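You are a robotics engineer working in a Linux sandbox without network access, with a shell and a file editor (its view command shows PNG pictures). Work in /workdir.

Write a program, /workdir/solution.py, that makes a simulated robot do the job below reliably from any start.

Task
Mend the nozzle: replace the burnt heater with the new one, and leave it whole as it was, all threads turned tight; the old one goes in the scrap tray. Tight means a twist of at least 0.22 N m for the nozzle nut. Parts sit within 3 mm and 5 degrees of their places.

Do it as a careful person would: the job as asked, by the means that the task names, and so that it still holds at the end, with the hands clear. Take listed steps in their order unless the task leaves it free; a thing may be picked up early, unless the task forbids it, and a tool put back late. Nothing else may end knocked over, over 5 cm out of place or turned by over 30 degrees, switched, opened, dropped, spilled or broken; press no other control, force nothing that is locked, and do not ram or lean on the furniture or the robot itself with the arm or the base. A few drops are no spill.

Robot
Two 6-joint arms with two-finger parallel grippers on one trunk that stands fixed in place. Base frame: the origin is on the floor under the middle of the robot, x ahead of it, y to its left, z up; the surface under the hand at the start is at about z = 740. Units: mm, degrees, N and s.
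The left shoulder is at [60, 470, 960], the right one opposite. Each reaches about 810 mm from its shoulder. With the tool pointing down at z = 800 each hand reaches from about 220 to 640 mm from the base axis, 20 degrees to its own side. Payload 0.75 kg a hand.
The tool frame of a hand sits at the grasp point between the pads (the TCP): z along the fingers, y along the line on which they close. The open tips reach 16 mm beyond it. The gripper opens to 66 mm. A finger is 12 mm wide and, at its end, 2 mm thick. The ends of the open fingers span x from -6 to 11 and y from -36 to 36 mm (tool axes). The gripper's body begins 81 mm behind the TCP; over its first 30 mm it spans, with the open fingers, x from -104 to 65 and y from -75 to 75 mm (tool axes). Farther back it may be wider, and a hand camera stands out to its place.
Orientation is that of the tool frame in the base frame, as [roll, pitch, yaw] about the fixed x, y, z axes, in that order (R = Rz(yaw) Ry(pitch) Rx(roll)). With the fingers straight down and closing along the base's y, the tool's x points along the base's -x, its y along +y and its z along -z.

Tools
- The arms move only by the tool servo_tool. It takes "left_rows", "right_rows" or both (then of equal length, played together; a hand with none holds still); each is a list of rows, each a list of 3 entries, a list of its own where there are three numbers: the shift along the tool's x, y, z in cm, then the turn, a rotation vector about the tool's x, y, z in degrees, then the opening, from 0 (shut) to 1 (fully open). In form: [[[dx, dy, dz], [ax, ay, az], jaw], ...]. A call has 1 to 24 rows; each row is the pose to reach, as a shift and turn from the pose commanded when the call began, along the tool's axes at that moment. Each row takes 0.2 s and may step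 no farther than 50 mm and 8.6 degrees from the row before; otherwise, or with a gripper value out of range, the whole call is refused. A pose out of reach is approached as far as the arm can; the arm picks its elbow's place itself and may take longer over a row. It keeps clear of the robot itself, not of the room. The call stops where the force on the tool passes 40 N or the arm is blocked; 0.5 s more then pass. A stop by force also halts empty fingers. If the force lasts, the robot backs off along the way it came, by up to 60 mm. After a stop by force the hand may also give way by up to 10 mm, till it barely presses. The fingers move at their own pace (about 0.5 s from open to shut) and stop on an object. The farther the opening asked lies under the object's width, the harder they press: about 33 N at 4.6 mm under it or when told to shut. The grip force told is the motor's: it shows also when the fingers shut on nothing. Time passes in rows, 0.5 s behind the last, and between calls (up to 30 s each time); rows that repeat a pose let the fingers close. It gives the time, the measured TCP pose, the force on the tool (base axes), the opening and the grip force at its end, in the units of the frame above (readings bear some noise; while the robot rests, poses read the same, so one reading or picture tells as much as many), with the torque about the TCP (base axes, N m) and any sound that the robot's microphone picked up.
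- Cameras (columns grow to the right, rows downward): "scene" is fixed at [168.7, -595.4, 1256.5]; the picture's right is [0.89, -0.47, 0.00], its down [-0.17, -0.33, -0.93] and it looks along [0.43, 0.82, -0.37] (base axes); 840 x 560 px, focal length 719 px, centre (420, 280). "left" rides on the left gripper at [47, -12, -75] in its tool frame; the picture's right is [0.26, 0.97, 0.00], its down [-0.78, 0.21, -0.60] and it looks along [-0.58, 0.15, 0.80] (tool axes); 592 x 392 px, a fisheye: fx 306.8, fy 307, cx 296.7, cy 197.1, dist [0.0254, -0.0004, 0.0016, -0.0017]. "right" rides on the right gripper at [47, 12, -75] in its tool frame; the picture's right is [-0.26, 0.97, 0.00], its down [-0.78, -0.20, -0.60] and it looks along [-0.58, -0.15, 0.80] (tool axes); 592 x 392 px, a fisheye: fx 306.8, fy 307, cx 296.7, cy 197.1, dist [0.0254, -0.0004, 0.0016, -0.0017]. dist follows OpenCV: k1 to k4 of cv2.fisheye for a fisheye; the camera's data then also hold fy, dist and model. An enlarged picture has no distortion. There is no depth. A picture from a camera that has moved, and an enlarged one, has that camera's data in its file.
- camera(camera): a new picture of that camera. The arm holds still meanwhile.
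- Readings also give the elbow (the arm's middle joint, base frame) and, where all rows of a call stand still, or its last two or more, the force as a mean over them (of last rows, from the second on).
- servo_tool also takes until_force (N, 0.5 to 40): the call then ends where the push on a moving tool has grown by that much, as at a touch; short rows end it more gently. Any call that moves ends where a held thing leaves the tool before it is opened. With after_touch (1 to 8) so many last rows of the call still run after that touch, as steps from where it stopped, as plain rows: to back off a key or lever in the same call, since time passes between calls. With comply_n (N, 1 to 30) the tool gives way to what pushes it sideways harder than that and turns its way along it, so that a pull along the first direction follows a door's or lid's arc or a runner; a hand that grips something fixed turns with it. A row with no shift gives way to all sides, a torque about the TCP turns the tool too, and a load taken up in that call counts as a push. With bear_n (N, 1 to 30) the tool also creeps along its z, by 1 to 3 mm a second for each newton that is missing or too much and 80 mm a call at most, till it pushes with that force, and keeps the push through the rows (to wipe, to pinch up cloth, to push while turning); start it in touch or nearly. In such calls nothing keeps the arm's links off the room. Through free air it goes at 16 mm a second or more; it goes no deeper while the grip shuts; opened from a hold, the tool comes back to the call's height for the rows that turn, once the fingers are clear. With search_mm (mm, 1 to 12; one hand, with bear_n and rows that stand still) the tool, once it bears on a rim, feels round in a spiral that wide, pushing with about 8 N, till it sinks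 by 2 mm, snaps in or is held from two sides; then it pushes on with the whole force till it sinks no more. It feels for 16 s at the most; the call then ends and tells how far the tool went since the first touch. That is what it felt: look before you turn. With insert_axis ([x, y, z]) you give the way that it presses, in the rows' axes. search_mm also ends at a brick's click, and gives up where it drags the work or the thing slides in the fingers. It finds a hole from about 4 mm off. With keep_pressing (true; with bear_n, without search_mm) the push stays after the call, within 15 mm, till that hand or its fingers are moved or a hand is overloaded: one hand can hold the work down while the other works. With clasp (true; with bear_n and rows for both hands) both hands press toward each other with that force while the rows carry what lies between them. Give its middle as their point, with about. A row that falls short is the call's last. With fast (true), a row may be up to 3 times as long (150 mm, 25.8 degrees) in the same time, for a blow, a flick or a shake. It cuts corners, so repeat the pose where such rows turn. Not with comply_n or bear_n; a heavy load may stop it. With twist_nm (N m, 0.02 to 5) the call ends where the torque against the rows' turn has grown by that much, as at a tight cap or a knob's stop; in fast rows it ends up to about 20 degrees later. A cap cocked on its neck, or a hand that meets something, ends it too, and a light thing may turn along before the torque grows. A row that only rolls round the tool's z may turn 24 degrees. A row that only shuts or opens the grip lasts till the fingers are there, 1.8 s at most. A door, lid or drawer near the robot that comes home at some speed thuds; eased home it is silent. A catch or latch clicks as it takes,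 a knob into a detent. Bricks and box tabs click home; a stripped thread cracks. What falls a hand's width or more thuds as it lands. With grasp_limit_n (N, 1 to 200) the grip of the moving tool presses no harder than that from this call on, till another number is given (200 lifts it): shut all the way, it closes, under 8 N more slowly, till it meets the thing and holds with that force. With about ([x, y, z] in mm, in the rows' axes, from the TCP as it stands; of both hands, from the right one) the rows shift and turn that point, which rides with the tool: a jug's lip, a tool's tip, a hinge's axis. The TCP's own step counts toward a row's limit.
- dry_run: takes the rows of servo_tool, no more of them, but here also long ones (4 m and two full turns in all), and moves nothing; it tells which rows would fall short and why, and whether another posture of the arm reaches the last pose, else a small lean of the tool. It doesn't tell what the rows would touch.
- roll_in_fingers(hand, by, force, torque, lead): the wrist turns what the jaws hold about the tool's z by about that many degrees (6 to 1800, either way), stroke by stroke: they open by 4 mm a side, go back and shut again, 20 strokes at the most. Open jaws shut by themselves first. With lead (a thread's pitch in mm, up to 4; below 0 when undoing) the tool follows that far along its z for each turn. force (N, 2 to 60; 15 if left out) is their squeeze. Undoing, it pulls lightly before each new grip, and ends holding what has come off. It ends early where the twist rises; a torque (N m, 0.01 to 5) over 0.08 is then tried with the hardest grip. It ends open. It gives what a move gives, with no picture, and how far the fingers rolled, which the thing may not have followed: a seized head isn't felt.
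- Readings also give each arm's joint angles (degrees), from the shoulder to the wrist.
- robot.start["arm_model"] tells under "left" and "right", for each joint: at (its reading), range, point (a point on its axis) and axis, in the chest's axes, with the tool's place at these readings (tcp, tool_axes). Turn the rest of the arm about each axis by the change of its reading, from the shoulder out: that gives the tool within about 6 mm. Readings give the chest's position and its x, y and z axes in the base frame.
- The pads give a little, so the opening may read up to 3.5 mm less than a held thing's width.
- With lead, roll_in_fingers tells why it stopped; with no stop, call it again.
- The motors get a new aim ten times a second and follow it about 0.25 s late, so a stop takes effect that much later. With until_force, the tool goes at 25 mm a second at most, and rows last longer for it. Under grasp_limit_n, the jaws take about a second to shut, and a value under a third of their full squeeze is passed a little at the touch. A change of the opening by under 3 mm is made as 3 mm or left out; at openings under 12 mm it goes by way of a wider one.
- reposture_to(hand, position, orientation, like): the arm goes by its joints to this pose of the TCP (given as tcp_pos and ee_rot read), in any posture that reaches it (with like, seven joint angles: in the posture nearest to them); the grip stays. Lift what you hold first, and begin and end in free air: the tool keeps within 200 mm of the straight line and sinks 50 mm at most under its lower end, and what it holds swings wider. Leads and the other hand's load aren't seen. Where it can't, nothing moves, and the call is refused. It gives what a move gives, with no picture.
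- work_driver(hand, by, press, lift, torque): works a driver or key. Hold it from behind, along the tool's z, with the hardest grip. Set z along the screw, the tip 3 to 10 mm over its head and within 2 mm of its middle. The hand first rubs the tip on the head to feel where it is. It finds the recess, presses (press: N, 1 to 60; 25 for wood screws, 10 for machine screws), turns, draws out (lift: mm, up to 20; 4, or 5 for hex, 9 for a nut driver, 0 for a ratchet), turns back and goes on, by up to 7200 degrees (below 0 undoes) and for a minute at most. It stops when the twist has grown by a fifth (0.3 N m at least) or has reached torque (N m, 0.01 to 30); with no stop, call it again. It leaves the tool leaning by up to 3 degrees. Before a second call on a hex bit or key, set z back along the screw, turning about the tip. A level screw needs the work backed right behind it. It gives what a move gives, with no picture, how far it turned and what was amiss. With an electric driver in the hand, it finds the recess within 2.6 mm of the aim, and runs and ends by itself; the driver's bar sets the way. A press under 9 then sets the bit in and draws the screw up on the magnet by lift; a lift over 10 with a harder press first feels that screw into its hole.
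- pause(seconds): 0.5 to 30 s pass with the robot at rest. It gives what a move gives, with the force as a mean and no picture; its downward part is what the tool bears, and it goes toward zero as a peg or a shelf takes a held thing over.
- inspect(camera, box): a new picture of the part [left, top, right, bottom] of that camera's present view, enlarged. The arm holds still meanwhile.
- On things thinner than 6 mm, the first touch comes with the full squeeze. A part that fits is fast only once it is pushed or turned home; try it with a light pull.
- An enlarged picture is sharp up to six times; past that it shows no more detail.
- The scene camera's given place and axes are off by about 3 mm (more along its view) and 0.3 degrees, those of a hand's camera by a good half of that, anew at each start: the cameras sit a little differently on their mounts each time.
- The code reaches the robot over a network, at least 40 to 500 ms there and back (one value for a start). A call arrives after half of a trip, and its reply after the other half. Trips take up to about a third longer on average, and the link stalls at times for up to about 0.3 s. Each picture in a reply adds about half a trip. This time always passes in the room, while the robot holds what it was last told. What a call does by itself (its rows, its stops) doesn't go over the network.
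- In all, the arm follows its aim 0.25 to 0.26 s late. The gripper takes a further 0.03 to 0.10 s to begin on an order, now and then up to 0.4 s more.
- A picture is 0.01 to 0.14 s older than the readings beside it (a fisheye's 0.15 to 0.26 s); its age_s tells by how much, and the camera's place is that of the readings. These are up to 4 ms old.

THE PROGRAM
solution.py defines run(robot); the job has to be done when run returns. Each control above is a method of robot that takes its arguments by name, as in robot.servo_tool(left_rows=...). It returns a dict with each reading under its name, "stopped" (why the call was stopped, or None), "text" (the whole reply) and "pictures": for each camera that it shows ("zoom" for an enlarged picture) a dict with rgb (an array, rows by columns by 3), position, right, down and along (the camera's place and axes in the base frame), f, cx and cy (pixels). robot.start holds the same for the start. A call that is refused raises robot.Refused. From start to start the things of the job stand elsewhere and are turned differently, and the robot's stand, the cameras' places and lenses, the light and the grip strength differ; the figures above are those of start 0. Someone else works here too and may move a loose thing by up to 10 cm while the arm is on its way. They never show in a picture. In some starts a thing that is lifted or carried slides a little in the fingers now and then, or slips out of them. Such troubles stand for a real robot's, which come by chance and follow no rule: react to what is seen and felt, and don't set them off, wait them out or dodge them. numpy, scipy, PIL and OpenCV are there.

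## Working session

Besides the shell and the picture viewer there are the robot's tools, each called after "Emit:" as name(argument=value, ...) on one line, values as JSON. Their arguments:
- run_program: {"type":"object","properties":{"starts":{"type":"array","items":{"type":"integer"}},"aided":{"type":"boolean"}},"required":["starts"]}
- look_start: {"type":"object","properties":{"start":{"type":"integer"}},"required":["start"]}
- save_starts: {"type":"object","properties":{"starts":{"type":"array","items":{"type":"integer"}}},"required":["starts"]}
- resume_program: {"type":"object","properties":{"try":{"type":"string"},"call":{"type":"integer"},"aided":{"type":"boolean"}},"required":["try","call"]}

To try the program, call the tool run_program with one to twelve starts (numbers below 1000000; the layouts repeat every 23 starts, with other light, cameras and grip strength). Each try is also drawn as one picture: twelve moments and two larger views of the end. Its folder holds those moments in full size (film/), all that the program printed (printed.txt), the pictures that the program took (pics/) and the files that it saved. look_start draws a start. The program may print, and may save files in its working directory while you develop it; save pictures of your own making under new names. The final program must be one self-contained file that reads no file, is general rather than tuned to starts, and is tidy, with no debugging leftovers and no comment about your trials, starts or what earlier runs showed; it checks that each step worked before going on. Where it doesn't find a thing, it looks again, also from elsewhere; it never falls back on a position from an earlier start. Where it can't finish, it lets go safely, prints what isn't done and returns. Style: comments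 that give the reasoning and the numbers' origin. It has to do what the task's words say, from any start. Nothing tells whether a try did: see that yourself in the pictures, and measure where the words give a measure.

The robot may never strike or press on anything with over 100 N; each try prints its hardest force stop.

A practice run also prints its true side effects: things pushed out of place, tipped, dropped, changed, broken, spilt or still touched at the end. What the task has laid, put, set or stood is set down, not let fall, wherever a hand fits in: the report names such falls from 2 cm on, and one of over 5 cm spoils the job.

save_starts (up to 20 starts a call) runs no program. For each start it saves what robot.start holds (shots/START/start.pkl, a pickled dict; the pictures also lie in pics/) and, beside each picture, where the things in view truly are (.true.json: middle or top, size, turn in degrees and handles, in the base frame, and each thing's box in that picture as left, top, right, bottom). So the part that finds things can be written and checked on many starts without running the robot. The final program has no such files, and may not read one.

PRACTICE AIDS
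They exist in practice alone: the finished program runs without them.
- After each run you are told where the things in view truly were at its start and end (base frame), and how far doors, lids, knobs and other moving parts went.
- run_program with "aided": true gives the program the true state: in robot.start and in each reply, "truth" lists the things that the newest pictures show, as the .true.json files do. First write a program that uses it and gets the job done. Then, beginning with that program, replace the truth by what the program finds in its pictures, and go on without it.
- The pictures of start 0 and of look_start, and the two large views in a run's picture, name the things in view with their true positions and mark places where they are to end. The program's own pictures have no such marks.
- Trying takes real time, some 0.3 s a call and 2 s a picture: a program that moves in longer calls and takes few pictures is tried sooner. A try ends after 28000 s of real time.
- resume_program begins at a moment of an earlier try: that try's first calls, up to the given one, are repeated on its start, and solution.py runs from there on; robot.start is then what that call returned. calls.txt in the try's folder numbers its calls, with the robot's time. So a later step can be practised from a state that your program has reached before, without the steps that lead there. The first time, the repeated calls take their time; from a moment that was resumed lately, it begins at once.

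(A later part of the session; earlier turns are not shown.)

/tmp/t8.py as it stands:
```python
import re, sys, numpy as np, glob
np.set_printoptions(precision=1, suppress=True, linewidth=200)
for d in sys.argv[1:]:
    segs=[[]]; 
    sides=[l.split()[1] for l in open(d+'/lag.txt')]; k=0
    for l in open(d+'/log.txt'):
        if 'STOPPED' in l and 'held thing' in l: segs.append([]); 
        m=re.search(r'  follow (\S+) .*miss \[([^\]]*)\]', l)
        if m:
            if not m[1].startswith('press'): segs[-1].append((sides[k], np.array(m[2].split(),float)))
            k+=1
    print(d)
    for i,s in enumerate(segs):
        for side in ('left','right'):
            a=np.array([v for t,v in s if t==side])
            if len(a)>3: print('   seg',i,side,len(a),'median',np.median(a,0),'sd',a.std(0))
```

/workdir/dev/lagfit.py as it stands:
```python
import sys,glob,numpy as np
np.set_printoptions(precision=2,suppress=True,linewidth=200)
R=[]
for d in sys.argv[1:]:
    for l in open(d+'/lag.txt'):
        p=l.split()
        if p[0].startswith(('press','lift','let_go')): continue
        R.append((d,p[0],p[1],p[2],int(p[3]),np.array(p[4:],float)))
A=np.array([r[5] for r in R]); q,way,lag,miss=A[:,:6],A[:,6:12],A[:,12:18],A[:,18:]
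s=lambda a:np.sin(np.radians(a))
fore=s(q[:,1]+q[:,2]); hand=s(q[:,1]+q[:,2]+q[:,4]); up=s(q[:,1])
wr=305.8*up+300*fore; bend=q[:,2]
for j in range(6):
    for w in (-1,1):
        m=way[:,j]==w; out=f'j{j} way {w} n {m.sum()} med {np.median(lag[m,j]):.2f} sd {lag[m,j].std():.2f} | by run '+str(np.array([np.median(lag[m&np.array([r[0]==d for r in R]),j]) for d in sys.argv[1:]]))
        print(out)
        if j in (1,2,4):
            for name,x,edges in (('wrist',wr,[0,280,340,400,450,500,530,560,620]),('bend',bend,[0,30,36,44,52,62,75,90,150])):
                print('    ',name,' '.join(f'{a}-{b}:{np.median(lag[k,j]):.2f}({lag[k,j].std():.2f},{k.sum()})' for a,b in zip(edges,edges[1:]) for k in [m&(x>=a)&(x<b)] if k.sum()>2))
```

```bash
cd /workdir; for s in 0 2 7 14; do echo "== $s"; grep "NOTE\|STOPPED\|TEXT" runs/019_start$s/log.txt | grep -v "NOTE stroke\|NOTE grip\|NOTE on post" | cut -c1-230; done
```

```text
== 0
[64s #33] STOPPED stopped in row 6 (left hand): the held thing left the tool; the commanded pose is now the measured one ['left_ft_force: [-3.8, 1.5, -0.3]', 'left_opening: 0.0', 'left_gripper_force: 25.8', 'right_ft_force: [0.7, 
[64s #33] NOTE FAILED the left arm did not get there (stopped in row 6 (left hand): the held thing left the tool; the commanded pose is now the measured one)
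[204s #99] NOTE DROPPING at [361.94 230.8  937.24]
[205s #100] TEXT ['heard: thud']
[237s #126] NOTE bring nozzle nut left tilt 132.00 from [390.68 202.22 751.39] [-0.    0.01 -1.  ] to [362.02 280.34 757.1 ] [-0.5  -0.87  0.  ]
[247s #129] NOTE TROUBLE the nozzle nut lies another way round
[247s #129] NOTE RECOVERED nozzle nut
[247s #130] NOTE TRUTH [('new heater', [615.0, 241.0, 771.0], 0), ('cover tube', [490.0, 200.0, 825.0], 0), ('nozzle nut', [389.0, 199.0, 753.0], 180)]
[265s #136] NOTE FAILED the nozzle nut lies another way round
[296s #147] NOTE DROPPING at [360.39 305.07 935.88]
[297s #148] TEXT ['heard: thud']
[320s #178] NOTE RECOVERED cover tube
[320s #179] NOTE TRUTH [('new heater', [615.0, 241.0, 771.0], 0), ('cover tube', [363.0, 305.0, 773.0], 0), ('nozzle nut', [389.0, 199.0, 753.0], 180)]
[359s #191] NOTE DROPPING at [335.49 129.98 933.4 ]
[360s #192] TEXT ['heard: thud']
[419s #233] NOTE bring cover tube left tilt 42.00 from [550.98 115.17 760.16] [-0.99 -0.13 -0.02] to [437.02 355.34 773.5 ] [0. 0. 1.]
[476s #260] NOTE RECOVERED cover tube
[476s #261] NOTE TRUTH [('new heater', [615.0, 241.0, 771.0], 0), ('cover tube', [438.0, 357.0, 773.0], 0), ('nozzle nut', [389.0, 199.0, 753.0], 180)]
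== 2
[88s #39] NOTE DROPPING at [ 348.16 -176.13  930.42]
[89s #40] TEXT ['heard: thud, thud']
[132s #68] NOTE bring new heater right tilt 42.00 from [261.6  -33.08 756.2 ] [-0.52  0.85  0.01] to [ 376.65 -200.41  771.  ] [0. 0. 1.]
[180s #88] NOTE RECOVERED new heater
[180s #89] NOTE TRUTH [('new heater', [379.0, -189.0, 771.0], 0), ('cover tube', [490.0, -100.0, 825.0], 0), ('nozzle nut', [490.0, -100.0, 872.0], 0)]
[335s #152] NOTE DROPPING at [ 350.94 -100.83  932.38]
[337s #153] TEXT ['heard: thud']
[346s #169] NOTE RECOVERED nozzle nut
[346s #170] NOTE TRUTH [('new heater', [379.0, -189.0, 771.0], 0), ('cover tube', [490.0, -100.0, 825.0], 0), ('nozzle nut', [406.0, -43.0, 753.0], 0)]
[399s #188] NOTE DROPPING at [ 299.04 -100.93  934.31]
[401s #189] TEXT ['heard: thud']
[411s #206] NOTE RECOVERED nozzle nut
[411s #207] NOTE TRUTH [('new heater', [379.0, -189.0, 771.0], 0), ('cover tube', [490.0, -100.0, 825.0], 0), ('nozzle nut', [343.0, -180.0, 753.0], 0)]
[461s #222] NOTE DROPPING at [300.11 -74.87 932.63]
[463s #223] TEXT ['heard: thud']
[687s #333] NOTE bring cover tube right tilt 90.00 from [292.74  -8.63 755.58] [-0.13  0.99  0.03] to [ 426.65 -275.41  759.1 ] [-0. -1.  0.]
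[769s #365] NOTE bring cover tube right tilt 42.00 from [ 430.9  -273.31  760.1 ] [ 0.01 -1.    0.02] to [ 326.65 -275.41  773.5 ] [0. 0. 1.]
[818s #385] NOTE RECOVERED cover tube
[818s #386] NOTE TRUTH [('new heater', [379.0, -189.0, 771.0], 0), ('cover tube', [327.0, -276.0, 773.0], 0), ('nozzle nut', [343.0, -180.0, 753.0], 0)]
[855s #400] NOTE DROPPING at [324.7  -50.32 930.91]
[856s #401] TEXT ['heard: thud, thud']
[916s #432] NOTE bring cover tube left tilt 132.00 from [482.95  82.81 774.6 ] [ 0.01 -0.   -1.  ] to [351.65  -0.41 759.1 ] [-0. -1.  0.]
[991s #460] NOTE bring cover tube right tilt 42.00 from [357.99  -3.38 765.02] [-0.01 -1.    0.02] to [ 401.65 -325.41  773.5 ] [0. 0. 1.]
[1051s #486] NOTE RECOVERED cover tube
[1051s #487] NOTE TRUTH [('new heater', [379.0, -189.0, 771.0], 0), ('cover tube', [398.0, -325.0, 773.0], 0), ('nozzle nut', [343.0, -180.0, 753.0], 0)]
== 7
[90s #39] NOTE DROPPING at [363.89 -42.98 932.98]
[118s #58] NOTE bring new heater left tilt 90.00 from [333.5  -40.7  761.12] [-1.    0.03 -0.03] to [413.16  31.66 755.15] [1. 0. 0.]
[189s #86] NOTE bring new heater right tilt 42.00 from [416.63  32.46 758.47] [ 1.   -0.01  0.01] to [ 373.26 -234.59  771.  ] [0. 0. 1.]
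[220s #98] NOTE TROUBLE the fingers are 26 mm apart and don't hold the new heater
[246s #113] NOTE bring new heater right tilt 42.00 from [406.84  38.72 753.86] [-1.    0.02  0.02] to [ 373.26 -234.59  771.  ] [0. 0. 1.]
[255s #116] NOTE TROUBLE the new heater is not where it was
[277s #127] NOTE bring new heater right tilt 42.00 from [464.7   61.86 754.14] [ 0.88  0.47 -0.01] to [ 373.26 -234.59  771.  ] [0. 0. 1.]
[328s #149] NOTE RECOVERED new heater
[328s #150] NOTE TRUTH [('new heater', [375.0, -243.0, 771.0], 180), ('cover tube', [490.0, -150.0, 825.0], 0), ('nozzle nut', [490.0, -150.0, 872.0], 0)]
[467s #207] NOTE DROPPING at [ 423.32 -308.63  934.64]
[468s #208] TEXT ['heard: thud']
[513s #236] NOTE bring nozzle nut right tilt 90.00 from [ 520.3  -241.23  753.61] [-0.61  0.79  0.01] to [ 323.26 -159.59  757.1 ] [0. 1. 0.]
[582s #262] NOTE bring nozzle nut left tilt 42.00 from [ 332.63 -157.5   757.07] [0.01 1.   0.03] to [373.26 -59.59 752.5 ] [0. 0. 1.]
[641s #287] NOTE RECOVERED nozzle nut
[641s #288] NOTE TRUTH [('new heater', [375.0, -243.0, 771.0], 180), ('cover tube', [490.0, -150.0, 825.0], 0), ('nozzle nut', [372.0, -63.0, 753.0], 0)]
[688s #305] NOTE DROPPING at [ 347.05 -132.05  934.31]
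[690s #306] TEXT ['heard: thud']
[700s #324] NOTE RECOVERED nozzle nut
[700s #325] NOTE TRUTH [('new heater', [375.0, -243.0, 771.0], 180), ('cover tube', [490.0, -150.0, 825.0], 0), ('nozzle nut', [369.0, -109.0, 753.0], 0)]
[748s #335] NOTE DROPPING at [ 422.05 -359.59  936.09]
[750s #336] TEXT ['heard: thud']
[775s #368] NOTE RECOVERED cover tube
[775s #369] NOTE TRUTH [('new heater', [375.0, -243.0, 771.0], 180), ('cover tube', [417.0, -363.0, 773.0], 0), ('nozzle nut', [369.0, -109.0, 753.0], 0)]
[831s #385] NOTE DROPPING at [ 372.78 -407.58  933.9 ]
[833s #386] TEXT ['heard: thud']
[1146s #579] NOTE FAILED the cover tube was not found
== 14
[64s #32] NOTE DROPPING at [376.89 221.   931.53]
[66s #33] TEXT ['heard: thud']
[90s #51] NOTE bring new heater left tilt 90.00 from [351.58 230.86 753.45] [-0.96  0.27 -0.02] to [451.78 268.44 755.15] [0.87 0.5  0.  ]
[151s #76] NOTE bring new heater left tilt 42.00 from [455.68 266.51 753.34] [ 0.86  0.5  -0.  ] to [376.78 193.44 771.  ] [0. 0. 1.]
[161s #79] NOTE TROUBLE the new heater is not where it was
[187s #92] NOTE bring new heater left tilt 90.00 from [555.73 266.46 753.88] [-0.95  0.3  -0.01] to [376.78 193.44 755.15] [0.87 0.5  0.  ]
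[237s #116] NOTE bring new heater left tilt 42.00 from [379.47 191.77 753.53] [ 0.87  0.49 -0.01] to [426.78 293.44 771.  ] [0. 0. 1.]
[297s #145] NOTE RECOVERED new heater
[297s #146] NOTE TRUTH [('new heater', [432.0, 295.0, 771.0], 0), ('cover tube', [490.0, 100.0, 825.0], 0), ('nozzle nut', [490.0, 100.0, 872.0], 0)]
[443s #213] NOTE DROPPING at [352.   194.23 934.72]
[445s #214] TEXT ['heard: thud']
[454s #232] NOTE RECOVERED nozzle nut
[454s #233] NOTE TRUTH [('new heater', [432.0, 295.0, 771.0], 0), ('cover tube', [490.0, 100.0, 825.0], 0), ('nozzle nut', [368.0, 187.0, 753.0], 0)]
[495s #247] NOTE DROPPING at [523.92 244.92 931.77]
[496s #248] TEXT ['heard: thud']
[531s #274] NOTE TROUBLE the nozzle nut is out of reach
[539s #280] NOTE TROUBLE the nozzle nut is out of reach
[547s #286] NOTE TROUBLE the nozzle nut is out of reach
[556s #292] NOTE TROUBLE the nozzle nut is out of reach
[564s #298] NOTE TROUBLE the nozzle nut is out of reach
[572s #304] NOTE TROUBLE the nozzle nut is out of reach
[580s #310] NOTE TROUBLE the nozzle nut is out of reach
[588s #316] NOTE TROUBLE the nozzle nut is out of reach
[596s #322] NOTE TROUBLE the nozzle nut is out of reach
[605s #328] NOTE TROUBLE the nozzle nut is out of reach
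[613s #334] NOTE TROUBLE the nozzle nut is out of reach
[621s #340] NOTE TROUBLE the nozzle nut is out of reach
[629s #346] NOTE TROUBLE the nozzle nut is out of reach
[637s #352] NOTE TROUBLE the nozzle nut is out of reach
[637s #352] NOTE FAILED the nozzle nut could not be brought to its place
[663s #362] NOTE DROPPING at [351.7  169.21 936.16]
[664s #363] TEXT ['heard: thud']
[697s #387] NOTE bring cover tube left tilt 50.00 from [392.67 204.72 755.3 ] [0.76 0.65 0.01] to [351.78 118.44 773.5 ] [0. 0. 1.]
[759s #416] NOTE RECOVERED cover tube
[759s #417] NOTE TRUTH [('new heater', [418.0, 325.0, 755.0], 90), ('cover tube', [360.0, 116.0, 773.0], 0), ('nozzle nut', [714.0, 165.0, 753.0], 180)]
[799s #434] NOTE DROPPING at [327.29 219.06 933.86]
[800s #435] TEXT ['heard: thud']
[844s #469] NOTE bring cover tube left tilt 90.00 from [377.43 176.82 752.3 ] [ 0.74 -0.67  0.04] to [326.78  93.44 759.1 ] [0.5  0.87 0.  ]
[899s #493] NOTE bring cover tube left tilt 42.00 from [324.63  95.6  758.82] [ 0.5   0.86 -0.  ] to [376.78 218.44 773.5 ] [0. 0. 1.]
[949s #516] NOTE RECOVERED cover tube
[949s #517] NOTE TRUTH [('new heater', [418.0, 325.0, 755.0], 90), ('cover tube', [383.0, 219.0, 773.0], 0), ('nozzle nut', [714.0, 165.0, 753.0], 180)]
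```

```bash
cd /workdir; python3 /tmp/t8.py runs/019_start*; python3 dev/lagfit.py runs/019_start* | cut -c1-260
```

```text
runs/019_start0
   seg 0 left 9 median [ 1.4 -0.1  0.4] sd [1.  0.6 1. ]
   seg 1 left 77 median [0.7 0.1 1. ] sd [1.  0.9 2.5]
runs/019_start14
   seg 0 left 212 median [0.6 0.2 0.7] sd [1.  0.9 1.9]
runs/019_start2
   seg 0 left 46 median [ 0.6 -0.1  0.9] sd [1.1 0.7 2.4]
   seg 0 right 120 median [0.3 0.2 0.8] sd [1.2 1.  1.9]
runs/019_start7
   seg 0 left 47 median [ 0.9 -0.3  0.8] sd [1.1 0.8 1.7]
   seg 0 right 114 median [0.6 0.  0.6] sd [0.8 0.8 1.5]
j0 way -1 n 242 med -0.09 sd 0.12 | by run [-0.11 -0.08 -0.09 -0.09]
j0 way 1 n 259 med 0.14 sd 0.11 | by run [0.15 0.16 0.11 0.13]
j1 way -1 n 126 med -1.92 sd 0.42 | by run [-1.58 -2.   -2.06 -1.81]
     wrist 280-340:-1.62(0.21,45) 340-400:-1.99(0.22,53) 400-450:-2.51(0.13,10) 450-500:-2.50(0.18,9) 500-530:-2.59(0.37,5)
     bend 44-52:-2.58(0.36,7) 52-62:-2.59(0.22,7) 62-75:-2.48(0.13,7) 75-90:-1.84(0.28,81) 90-150:-1.83(0.39,20)
j1 way 1 n 368 med -0.23 sd 0.25 | by run [-0.19 -0.2  -0.25 -0.29]
     wrist 0-280:-0.01(0.19,6) 280-340:-0.04(0.10,19) 340-400:-0.10(0.14,55) 400-450:-0.20(0.15,56) 450-500:-0.26(0.34,72) 500-530:-0.29(0.21,84) 530-560:-0.34(0.14,28) 560-620:-0.45(0.28,48)
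     bend 0-30:-0.46(0.26,14) 30-36:-0.39(0.31,28) 36-44:-0.25(0.28,52) 44-52:-0.29(0.15,22) 52-62:-0.32(0.18,44) 62-75:-0.27(0.25,64) 75-90:-0.17(0.27,72) 90-150:-0.13(0.15,72)
j2 way -1 n 231 med -0.78 sd 0.32 | by run [-0.85 -0.76 -0.76 -0.78]
     wrist 280-340:-0.84(0.16,15) 340-400:-0.75(0.18,51) 400-450:-0.72(0.27,34) 450-500:-0.77(0.39,51) 500-530:-0.80(0.36,52) 530-560:-0.81(0.24,16) 560-620:-1.05(0.50,10)
     bend 0-30:-0.74(0.49,12) 30-36:-0.92(0.45,12) 36-44:-0.90(0.49,33) 44-52:-0.74(0.41,14) 52-62:-0.80(0.21,24) 62-75:-0.77(0.26,37) 75-90:-0.75(0.21,58) 90-150:-0.75(0.16,41)
j2 way 1 n 271 med 0.00 sd 0.33 | by run [ 0.02 -0.03  0.11 -0.04]
     wrist 0-280:0.06(0.22,5) 280-340:0.07(0.19,49) 340-400:-0.01(0.24,59) 400-450:0.06(0.21,34) 450-500:0.11(0.28,34) 500-530:-0.07(0.30,37) 530-560:-0.10(0.26,14) 560-620:-0.23(0.58,39)
     bend 0-30:-0.81(0.57,3) 30-36:0.09(0.62,18) 36-44:-0.24(0.36,20) 44-52:-0.09(0.27,15) 52-62:-0.06(0.31,27) 62-75:0.07(0.31,38) 75-90:0.06(0.21,97) 90-150:0.05(0.22,53)
j3 way -1 n 200 med -0.08 sd 0.24 | by run [-0.14 -0.08 -0.02 -0.09]
j3 way 1 n 245 med 0.07 sd 0.24 | by run [0.08 0.07 0.08 0.01]
j4 way -1 n 336 med -0.14 sd 0.26 | by run [-0.17 -0.12 -0.18 -0.15]
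     wrist 0-280:-0.15(0.14,6) 280-340:-0.22(0.19,39) 340-400:-0.15(0.23,62) 400-450:-0.18(0.20,47) 450-500:-0.16(0.28,61) 500-530:-0.14(0.23,53) 530-560:-0.06(0.22,24) 560-620:-0.06(0.38,44)
     bend 0-30:-0.34(0.41,5) 30-36:-0.21(0.43,17) 36-44:0.03(0.29,26) 44-52:-0.04(0.22,18) 52-62:-0.20(0.23,43) 62-75:-0.17(0.25,59) 75-90:-0.14(0.23,91) 90-150:-0.15(0.21,77)
j4 way 1 n 169 med 0.22 sd 0.26 | by run [0.34 0.2  0.22 0.22]
     wrist 280-340:0.28(0.18,25) 340-400:0.28(0.17,51) 400-450:0.15(0.24,21) 450-500:0.27(0.35,24) 500-530:0.14(0.31,36) 530-560:0.16(0.07,6) 560-620:0.24(0.39,5)
     bend 0-30:0.21(0.39,10) 30-36:0.22(0.30,13) 36-44:0.20(0.38,27) 44-52:0.11(0.26,11) 52-62:0.24(0.14,8) 62-75:0.22(0.26,16) 75-90:0.24(0.18,68) 90-150:0.29(0.15,16)
j5 way -1 n 188 med -0.09 sd 0.28 | by run [-0.06 -0.12 -0.09 -0.09]
j5 way 1 n 211 med 0.11 sd 0.31 | by run [0.1  0.15 0.04 0.1 ]
```

```bash
cd /workdir; for f in $(grep -l "held thing left" runs/*/log.txt); do echo "== $f"; grep -B5 -A2 "held thing left" $f | cut -c1-170; done
```

```text
== runs/012_start10/log.txt
[949s #502] fit f154 sight<calibrate nozzle 0.55 [540.06 150.76 738.7 ] axis [-0.36  1.22]
[949s #503] fit f155 sight<calibrate None
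[949s #503] NOTE TROUBLE the hand's camera does not show the nozzle as it should be
[959s #505]   follow recover<bring 16 at [539.57 150.16 962.29] miss [-2.11  0.28 -2.2 ] way [ 0 -1 -1 -1  1  1] lag [-0.09 -2.97  1.09  0.2  -0.84 -0.46]
[963s #506]   follow stand_off<spots 15 at [ 363.97  267.56 1041.29] miss [-0.38 -0.4  -1.29] way [-1 -1  1 -1  1 -1] lag [-0.27 -1.55  0.52  0.04  0.18 -0.18]
[968s #508] STOPPED stopped in row 20 (left hand): the held thing left the tool; the commanded pose is now the measured one ['left_ft_force: [0.9, -0.1, 1.8]', 'left_open
[968s #508] NOTE TROUBLE the left arm was stopped: stopped in row 20 (left hand): the held thing left the tool; the commanded pose is now the measured one
[973s #512]   follow let_go<recover 7 at [300.53 206.26 918.29] miss [-1.04  0.44 -2.5 ] way [-1 -1 -1 -1  1  1] lag [-0.12 -1.06 -0.43  0.05  0.36  0.07]
[979s #514]   follow stand_off<outlooks 14 at [ 272.83  237.95 1040.79] miss [-0.6   0.15 -0.79] way [ 1  1 -1 -1  1  1] lag [ 0.13  0.74 -0.47 -0.05  0.43  0.11]
== runs/012_start5/log.txt
[196s #94]   follow settle<take 5 at [489.21 101.74 844.07] miss [0.86 0.46 1.09] way [-1  1  1  1 -1  0] lag [-0.09  0.26  0.7   0.18 -0.75 -0.14]
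[200s #96]   follow lift<take 4 at [488.91 102.34 861.07] miss [ 0.48  0.67 -2.9 ] way [ 0 -1 -1  1  1  0] lag [-0.1  -1.95 -0.47  0.2  -0.15  0.17]
[203s #97]   follow lift<take 12 at [490.01 104.94 957.07] miss [ 1.33 -2.02  2.1 ] way [ 1 -1 -1  1  1 -1] lag [-0.01 -2.17 -0.95 -0.03  0.27  0.14]
[203s #98] fit f017 measure_load<measure_load cover tube 0.76 [489.86 104.71 889.  ] axis [0.01 0.01]
[203s #98]   held [ 4.41 -0.82 15.85] axis [-14.59   0.26] was [-0.5   0.55  0.2 ] [-14.56   0.06] opening 37.00
[210s #100] STOPPED stopped in row 1 (left hand): the held thing left the tool; the commanded pose is now the measured one ['left_ft_force: [1.3, 0.1, 2.0]', 'left_mean f
[210s #100] NOTE TROUBLE the left arm was stopped: stopped in row 1 (left hand): the held thing left the tool; the commanded pose is now the measured one
[215s #104]   follow let_go<recover 7 at [359.18 308.45 932.87] miss [ 0.25 -0.03 -2.08] way [ 0 -1 -1  1  1 -1] lag [-0.08 -0.95 -0.54  0.34  0.18 -0.51]
[220s #106]   follow stand_off<outlooks 13 at [ 322.58  327.65 1039.07] miss [ 0.1  -0.34  0.93] way [ 1  1 -1 -1  1  1] lag [ 0.11  0.61 -0.68 -0.15  0.41  0.09]
== runs/015_start6/log.txt
[316s #131]   follow settle<take 3 at [365.01  28.91 781.43] miss [ 0.14 -0.2  -3.08] way [ 1  1  1 -1 -1  0] lag [ 0.11  0.59  0.22 -0.09 -0.2   0.03]
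[319s #133]   follow lift<take 4 at [365.21  29.81 800.13] miss [-1.15 -0.24 -3.2 ] way [ 0 -1 -1  0  1  0] lag [ 0.08 -2.2  -0.24 -0.13  0.31  0.05]
[320s #134]   follow lift<take 3 at [364.51  27.71 828.93] miss [ 1.01  0.27 -3.  ] way [-1 -1 -1  1  1 -1] lag [ 0.   -2.05 -0.5  -0.14  0.02 -0.09]
[320s #135] fit f035 measure_load<measure_load burnt heater 0.69 [364.83  29.06 778.4 ] axis [1.51 0.38] share 0.89
[320s #135]   held [ 1.66 -0.73 12.71] axis [-16.69  -1.16] was [-0.71 -0.34  0.12] [-15.4   -0.01] opening 30.80
[323s #136] STOPPED stopped in row 1 (right hand): the held thing left the tool; the commanded pose is now the measured one ['left_ft_force: [1.6, -0.6, -0.9]', 'left_ope
[323s #136] NOTE TROUBLE the right arm was stopped: stopped in row 1 (right hand): the held thing left the tool; the commanded pose is now the measured one
[327s #139]   follow let_go<recover 7 at [354.32  10.32 910.33] miss [ 0.29 -0.03 -7.21] way [ 0 -1  1  1  1  0] lag [ 0.01 -1.52  0.25  0.12  0.19  0.12]
[332s #141]   follow stand_off<outlooks 12 at [ 288.75  -27.66 1048.93] miss [ 2.01 -0.24 -8.93] way [ 1 -1 -1  1  1 -1] lag [ 0.05 -0.9  -0.87  0.25  0.55 -0.07]
== runs/016_start11/log.txt
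[229s #87] fit f018 sight<calibrate nozzle 0.69 [485.29  93.47 740.37] axis [0.23 0.14] share 0.88
[229s #87]   corrected by [ 0.48  1.04 -0.38] [ 0.25 -0.08  1.17] error [-0.87  2.98 -2.39] [-6.    1.62  3.43]
[240s #88]   follow settle<take 16 at [488.53  94.11 836.81] miss [-1.25 -0.45 -1.81] way [ 1  1 -1  1 -1  0] lag [ 0.11  0.31 -0.08 -0.04 -0.15 -0.03]
[242s #89]   follow settle<take 4 at [486.74  94.3  835.01] miss [-0.19  0.45 -1.22] way [-1  1  1  1 -1 -1] lag [-0.14  0.38  0.44  0.41 -0.17 -0.38]
[246s #91]   follow lift<take 4 at [484.64  94.7  847.41] miss [1.56 0.05 3.2 ] way [ 0 -1 -1 -1  1  1] lag [ 0.02 -2.61 -0.39 -0.11  0.09  0.34]
[249s #92] STOPPED stopped in row 14 (left hand): the held thing left the tool; the commanded pose is now the measured one ['left_ft_force: [0.6, 0.4, -2.5]', 'left_openi
[249s #92] NOTE TROUBLE the left arm was stopped: stopped in row 14 (left hand): the held thing left the tool; the commanded pose is now the measured one
[255s #95]   follow let_go<recover 7 at [ 468.84  108.4  1030.91] miss [ 2.07  0.72 -7.67] way [-1 -1 -1 -1  1  1] lag [-0.05 -1.24 -0.44  0.02  0.    0.16]
[260s #97]   follow stand_off<view_nozzle 8 at [429.64 144.9  958.91] miss [ 1.52  0.25 -3.91] way [-1  1  1  1 -1 -1] lag [-0.04  1.38 -0.29  0.05  0.2   0.15]
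== runs/016_start16/log.txt
[325s #148]   follow settle<take 3 at [324.37 156.24 782.4 ] miss [-1.11  0.85 -4.19] way [ 1  1 -1  1 -1  0] lag [ 0.17  0.28  0.3   0.42 -0.91 -0.23]
[328s #150]   follow lift<take 4 at [325.37 155.54 796.1 ] miss [1.25 0.63 2.7 ] way [ 0 -1  1 -1  1  0] lag [ 0.16 -2.79  0.67  0.29 -0.23 -0.27]
[330s #151]   follow lift<take 4 at [325.37 155.14 826.3 ] miss [1.62 0.79 1.5 ] way [ 0 -1 -1  1  1  1] lag [ 0.15 -2.48 -0.48  0.6   0.02 -0.32]
[330s #152] fit f037 measure_load<measure_load burnt heater 0.79 [324.06 155.25 786.58] axis [-0.4   0.18] share 0.78
[330s #152]   held [ 0.05  1.96 -0.51] axis [-35.37  -0.09] was [-0.03  0.6  -0.33] [-35.19  -0.11] opening 29.40
[333s #153] STOPPED stopped in row 6 (right hand): the held thing left the tool; the commanded pose is now the measured one ['left_ft_force: [0.4, 0.0, 2.5]', 'left_openi
[333s #153] NOTE TROUBLE the right arm was stopped: stopped in row 6 (right hand): the held thing left the tool; the commanded pose is now the measured one
[338s #156]   follow let_go<recover 7 at [310.68 112.43 951.7 ] miss [ 1.01 -0.15 -8.58] way [ 1 -1  1  0  1  0] lag [ 0.15 -1.37 -0.05 -0.17  0.55 -0.12]
[345s #159]   follow rest<use 23 at [ 199.44 -207.85 1083.2 ] miss [ 2.85  0.02 -3.1 ] way [-1 -1  1  1  1 -1] lag [ 0.23  0.18 -0.3  -0.38  0.74  0.41]
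== runs/016_start7/log.txt
[460s #191]   follow settle<take 11 at [ 325.97 -159.07  785.35] miss [-0.7   0.4  -1.04] way [-1  1 -1  1 -1  0] lag [-0.13  0.6  -0.26  0.64 -0.4  -0.76]
[464s #193]   follow lift<take 4 at [ 325.87 -159.37  798.65] miss [0.86 0.07 2.4 ] way [ 0 -1 -1  1  1  0] lag [ 0.03 -1.81 -0.11  0.31 -0.28  0.12]
[466s #194]   follow lift<take 4 at [ 325.77 -159.77  827.05] miss [1.23 0.25 3.  ] way [-1 -1 -1  1  1 -1] lag [-0.11 -1.79 -0.35  0.33  0.06 -0.34]
[466s #195] fit f053 measure_load<measure_load cover tube 0.78 [ 324.08 -158.52  782.07] axis [ 0.37 -0.69] share 0.68
[466s #195]   held [0.89 1.74 2.15] axis [-14.67  -0.23] was [0.95 0.39 0.82] [-15.09  -0.22] opening 37.20
[469s #196] STOPPED stopped in row 6 (right hand): the held thing left the tool; the commanded pose is now the measured one ['left_ft_force: [0.0, -0.3, -0.3]', 'left_ope
[469s #196] NOTE TROUBLE the right arm was stopped: stopped in row 6 (right hand): the held thing left the tool; the commanded pose is now the measured one
[475s #199]   follow let_go<recover 7 at [ 313.27 -176.17  995.25] miss [ 1.22 -0.23 -0.44] way [-1 -1 -1  1  1 -1] lag [-0.11 -1.1  -0.45  0.07 -0.04 -0.14]
[479s #201]   follow stand_off<outlooks 11 at [ 280.08 -141.54 1040.45] miss [ 0.72  0.83 -0.45] way [ 1  1 -1 -1  1  1] lag [ 0.08  0.76 -0.63  0.19  0.32 -0.04]
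== runs/019_start0/log.txt
[53s #27]   follow take<_drop 3 at [601.4  243.5  828.75] miss [1.51 0.72 1.3 ] way [ 1  1 -1  1 -1 -1] lag [ 0.17 -0.57 -0.54  0.28 -0.58 -0.1 ]
[53s #28] fit f015 sight<examine new heater 0.65 [617.04 241.63 740.41] axis [-0.15  0.24] share 1.00
[57s #29]   follow settle<take 10 at [614.6  242.4  779.75] miss [2.39 0.32 0.67] way [ 1  1 -1 -1 -1  1] lag [ 0.18 -0.17 -1.29 -0.24  0.    0.34]
[59s #30]   follow settle<take 5 at [616.6  242.7  780.85] miss [ 1.45 -0.6   0.01] way [ 1  1  1 -1 -1  1] lag [-0.02 -0.16 -0.43  0.14  0.12 -0.13]
[62s #32]   follow lift<take 4 at [614.2  243.3  793.85] miss [2.28 0.5  2.1 ] way [ 0 -1 -1 -1  1  0] lag [-0.   -3.04 -1.07 -0.16  0.34  0.14]
[64s #33] STOPPED stopped in row 6 (left hand): the held thing left the tool; the commanded pose is now the measured one ['left_ft_force: [-3.8, 1.5, -0.3]', 'left_openin
[64s #33] NOTE FAILED the left arm did not get there (stopped in row 6 (left hand): the held thing left the tool; the commanded pose is now the measured one)
[69s #36]   follow let_go<recover 7 at [595.5  245.7  897.05] miss [0.04 0.52 2.22] way [-1 -1  1 -1  1  0] lag [ 0.02 -3.44  0.42 -0.35  0.01  0.26]
[75s #39]   follow nut_height<unscrew 15 at [488.9  201.6  927.95] miss [ 0.68 -0.77 -0.95] way [-1  1  1 -1 -1  1] lag [-0.19 -0.03 -0.13 -0.14 -0.09 -0.17]
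```

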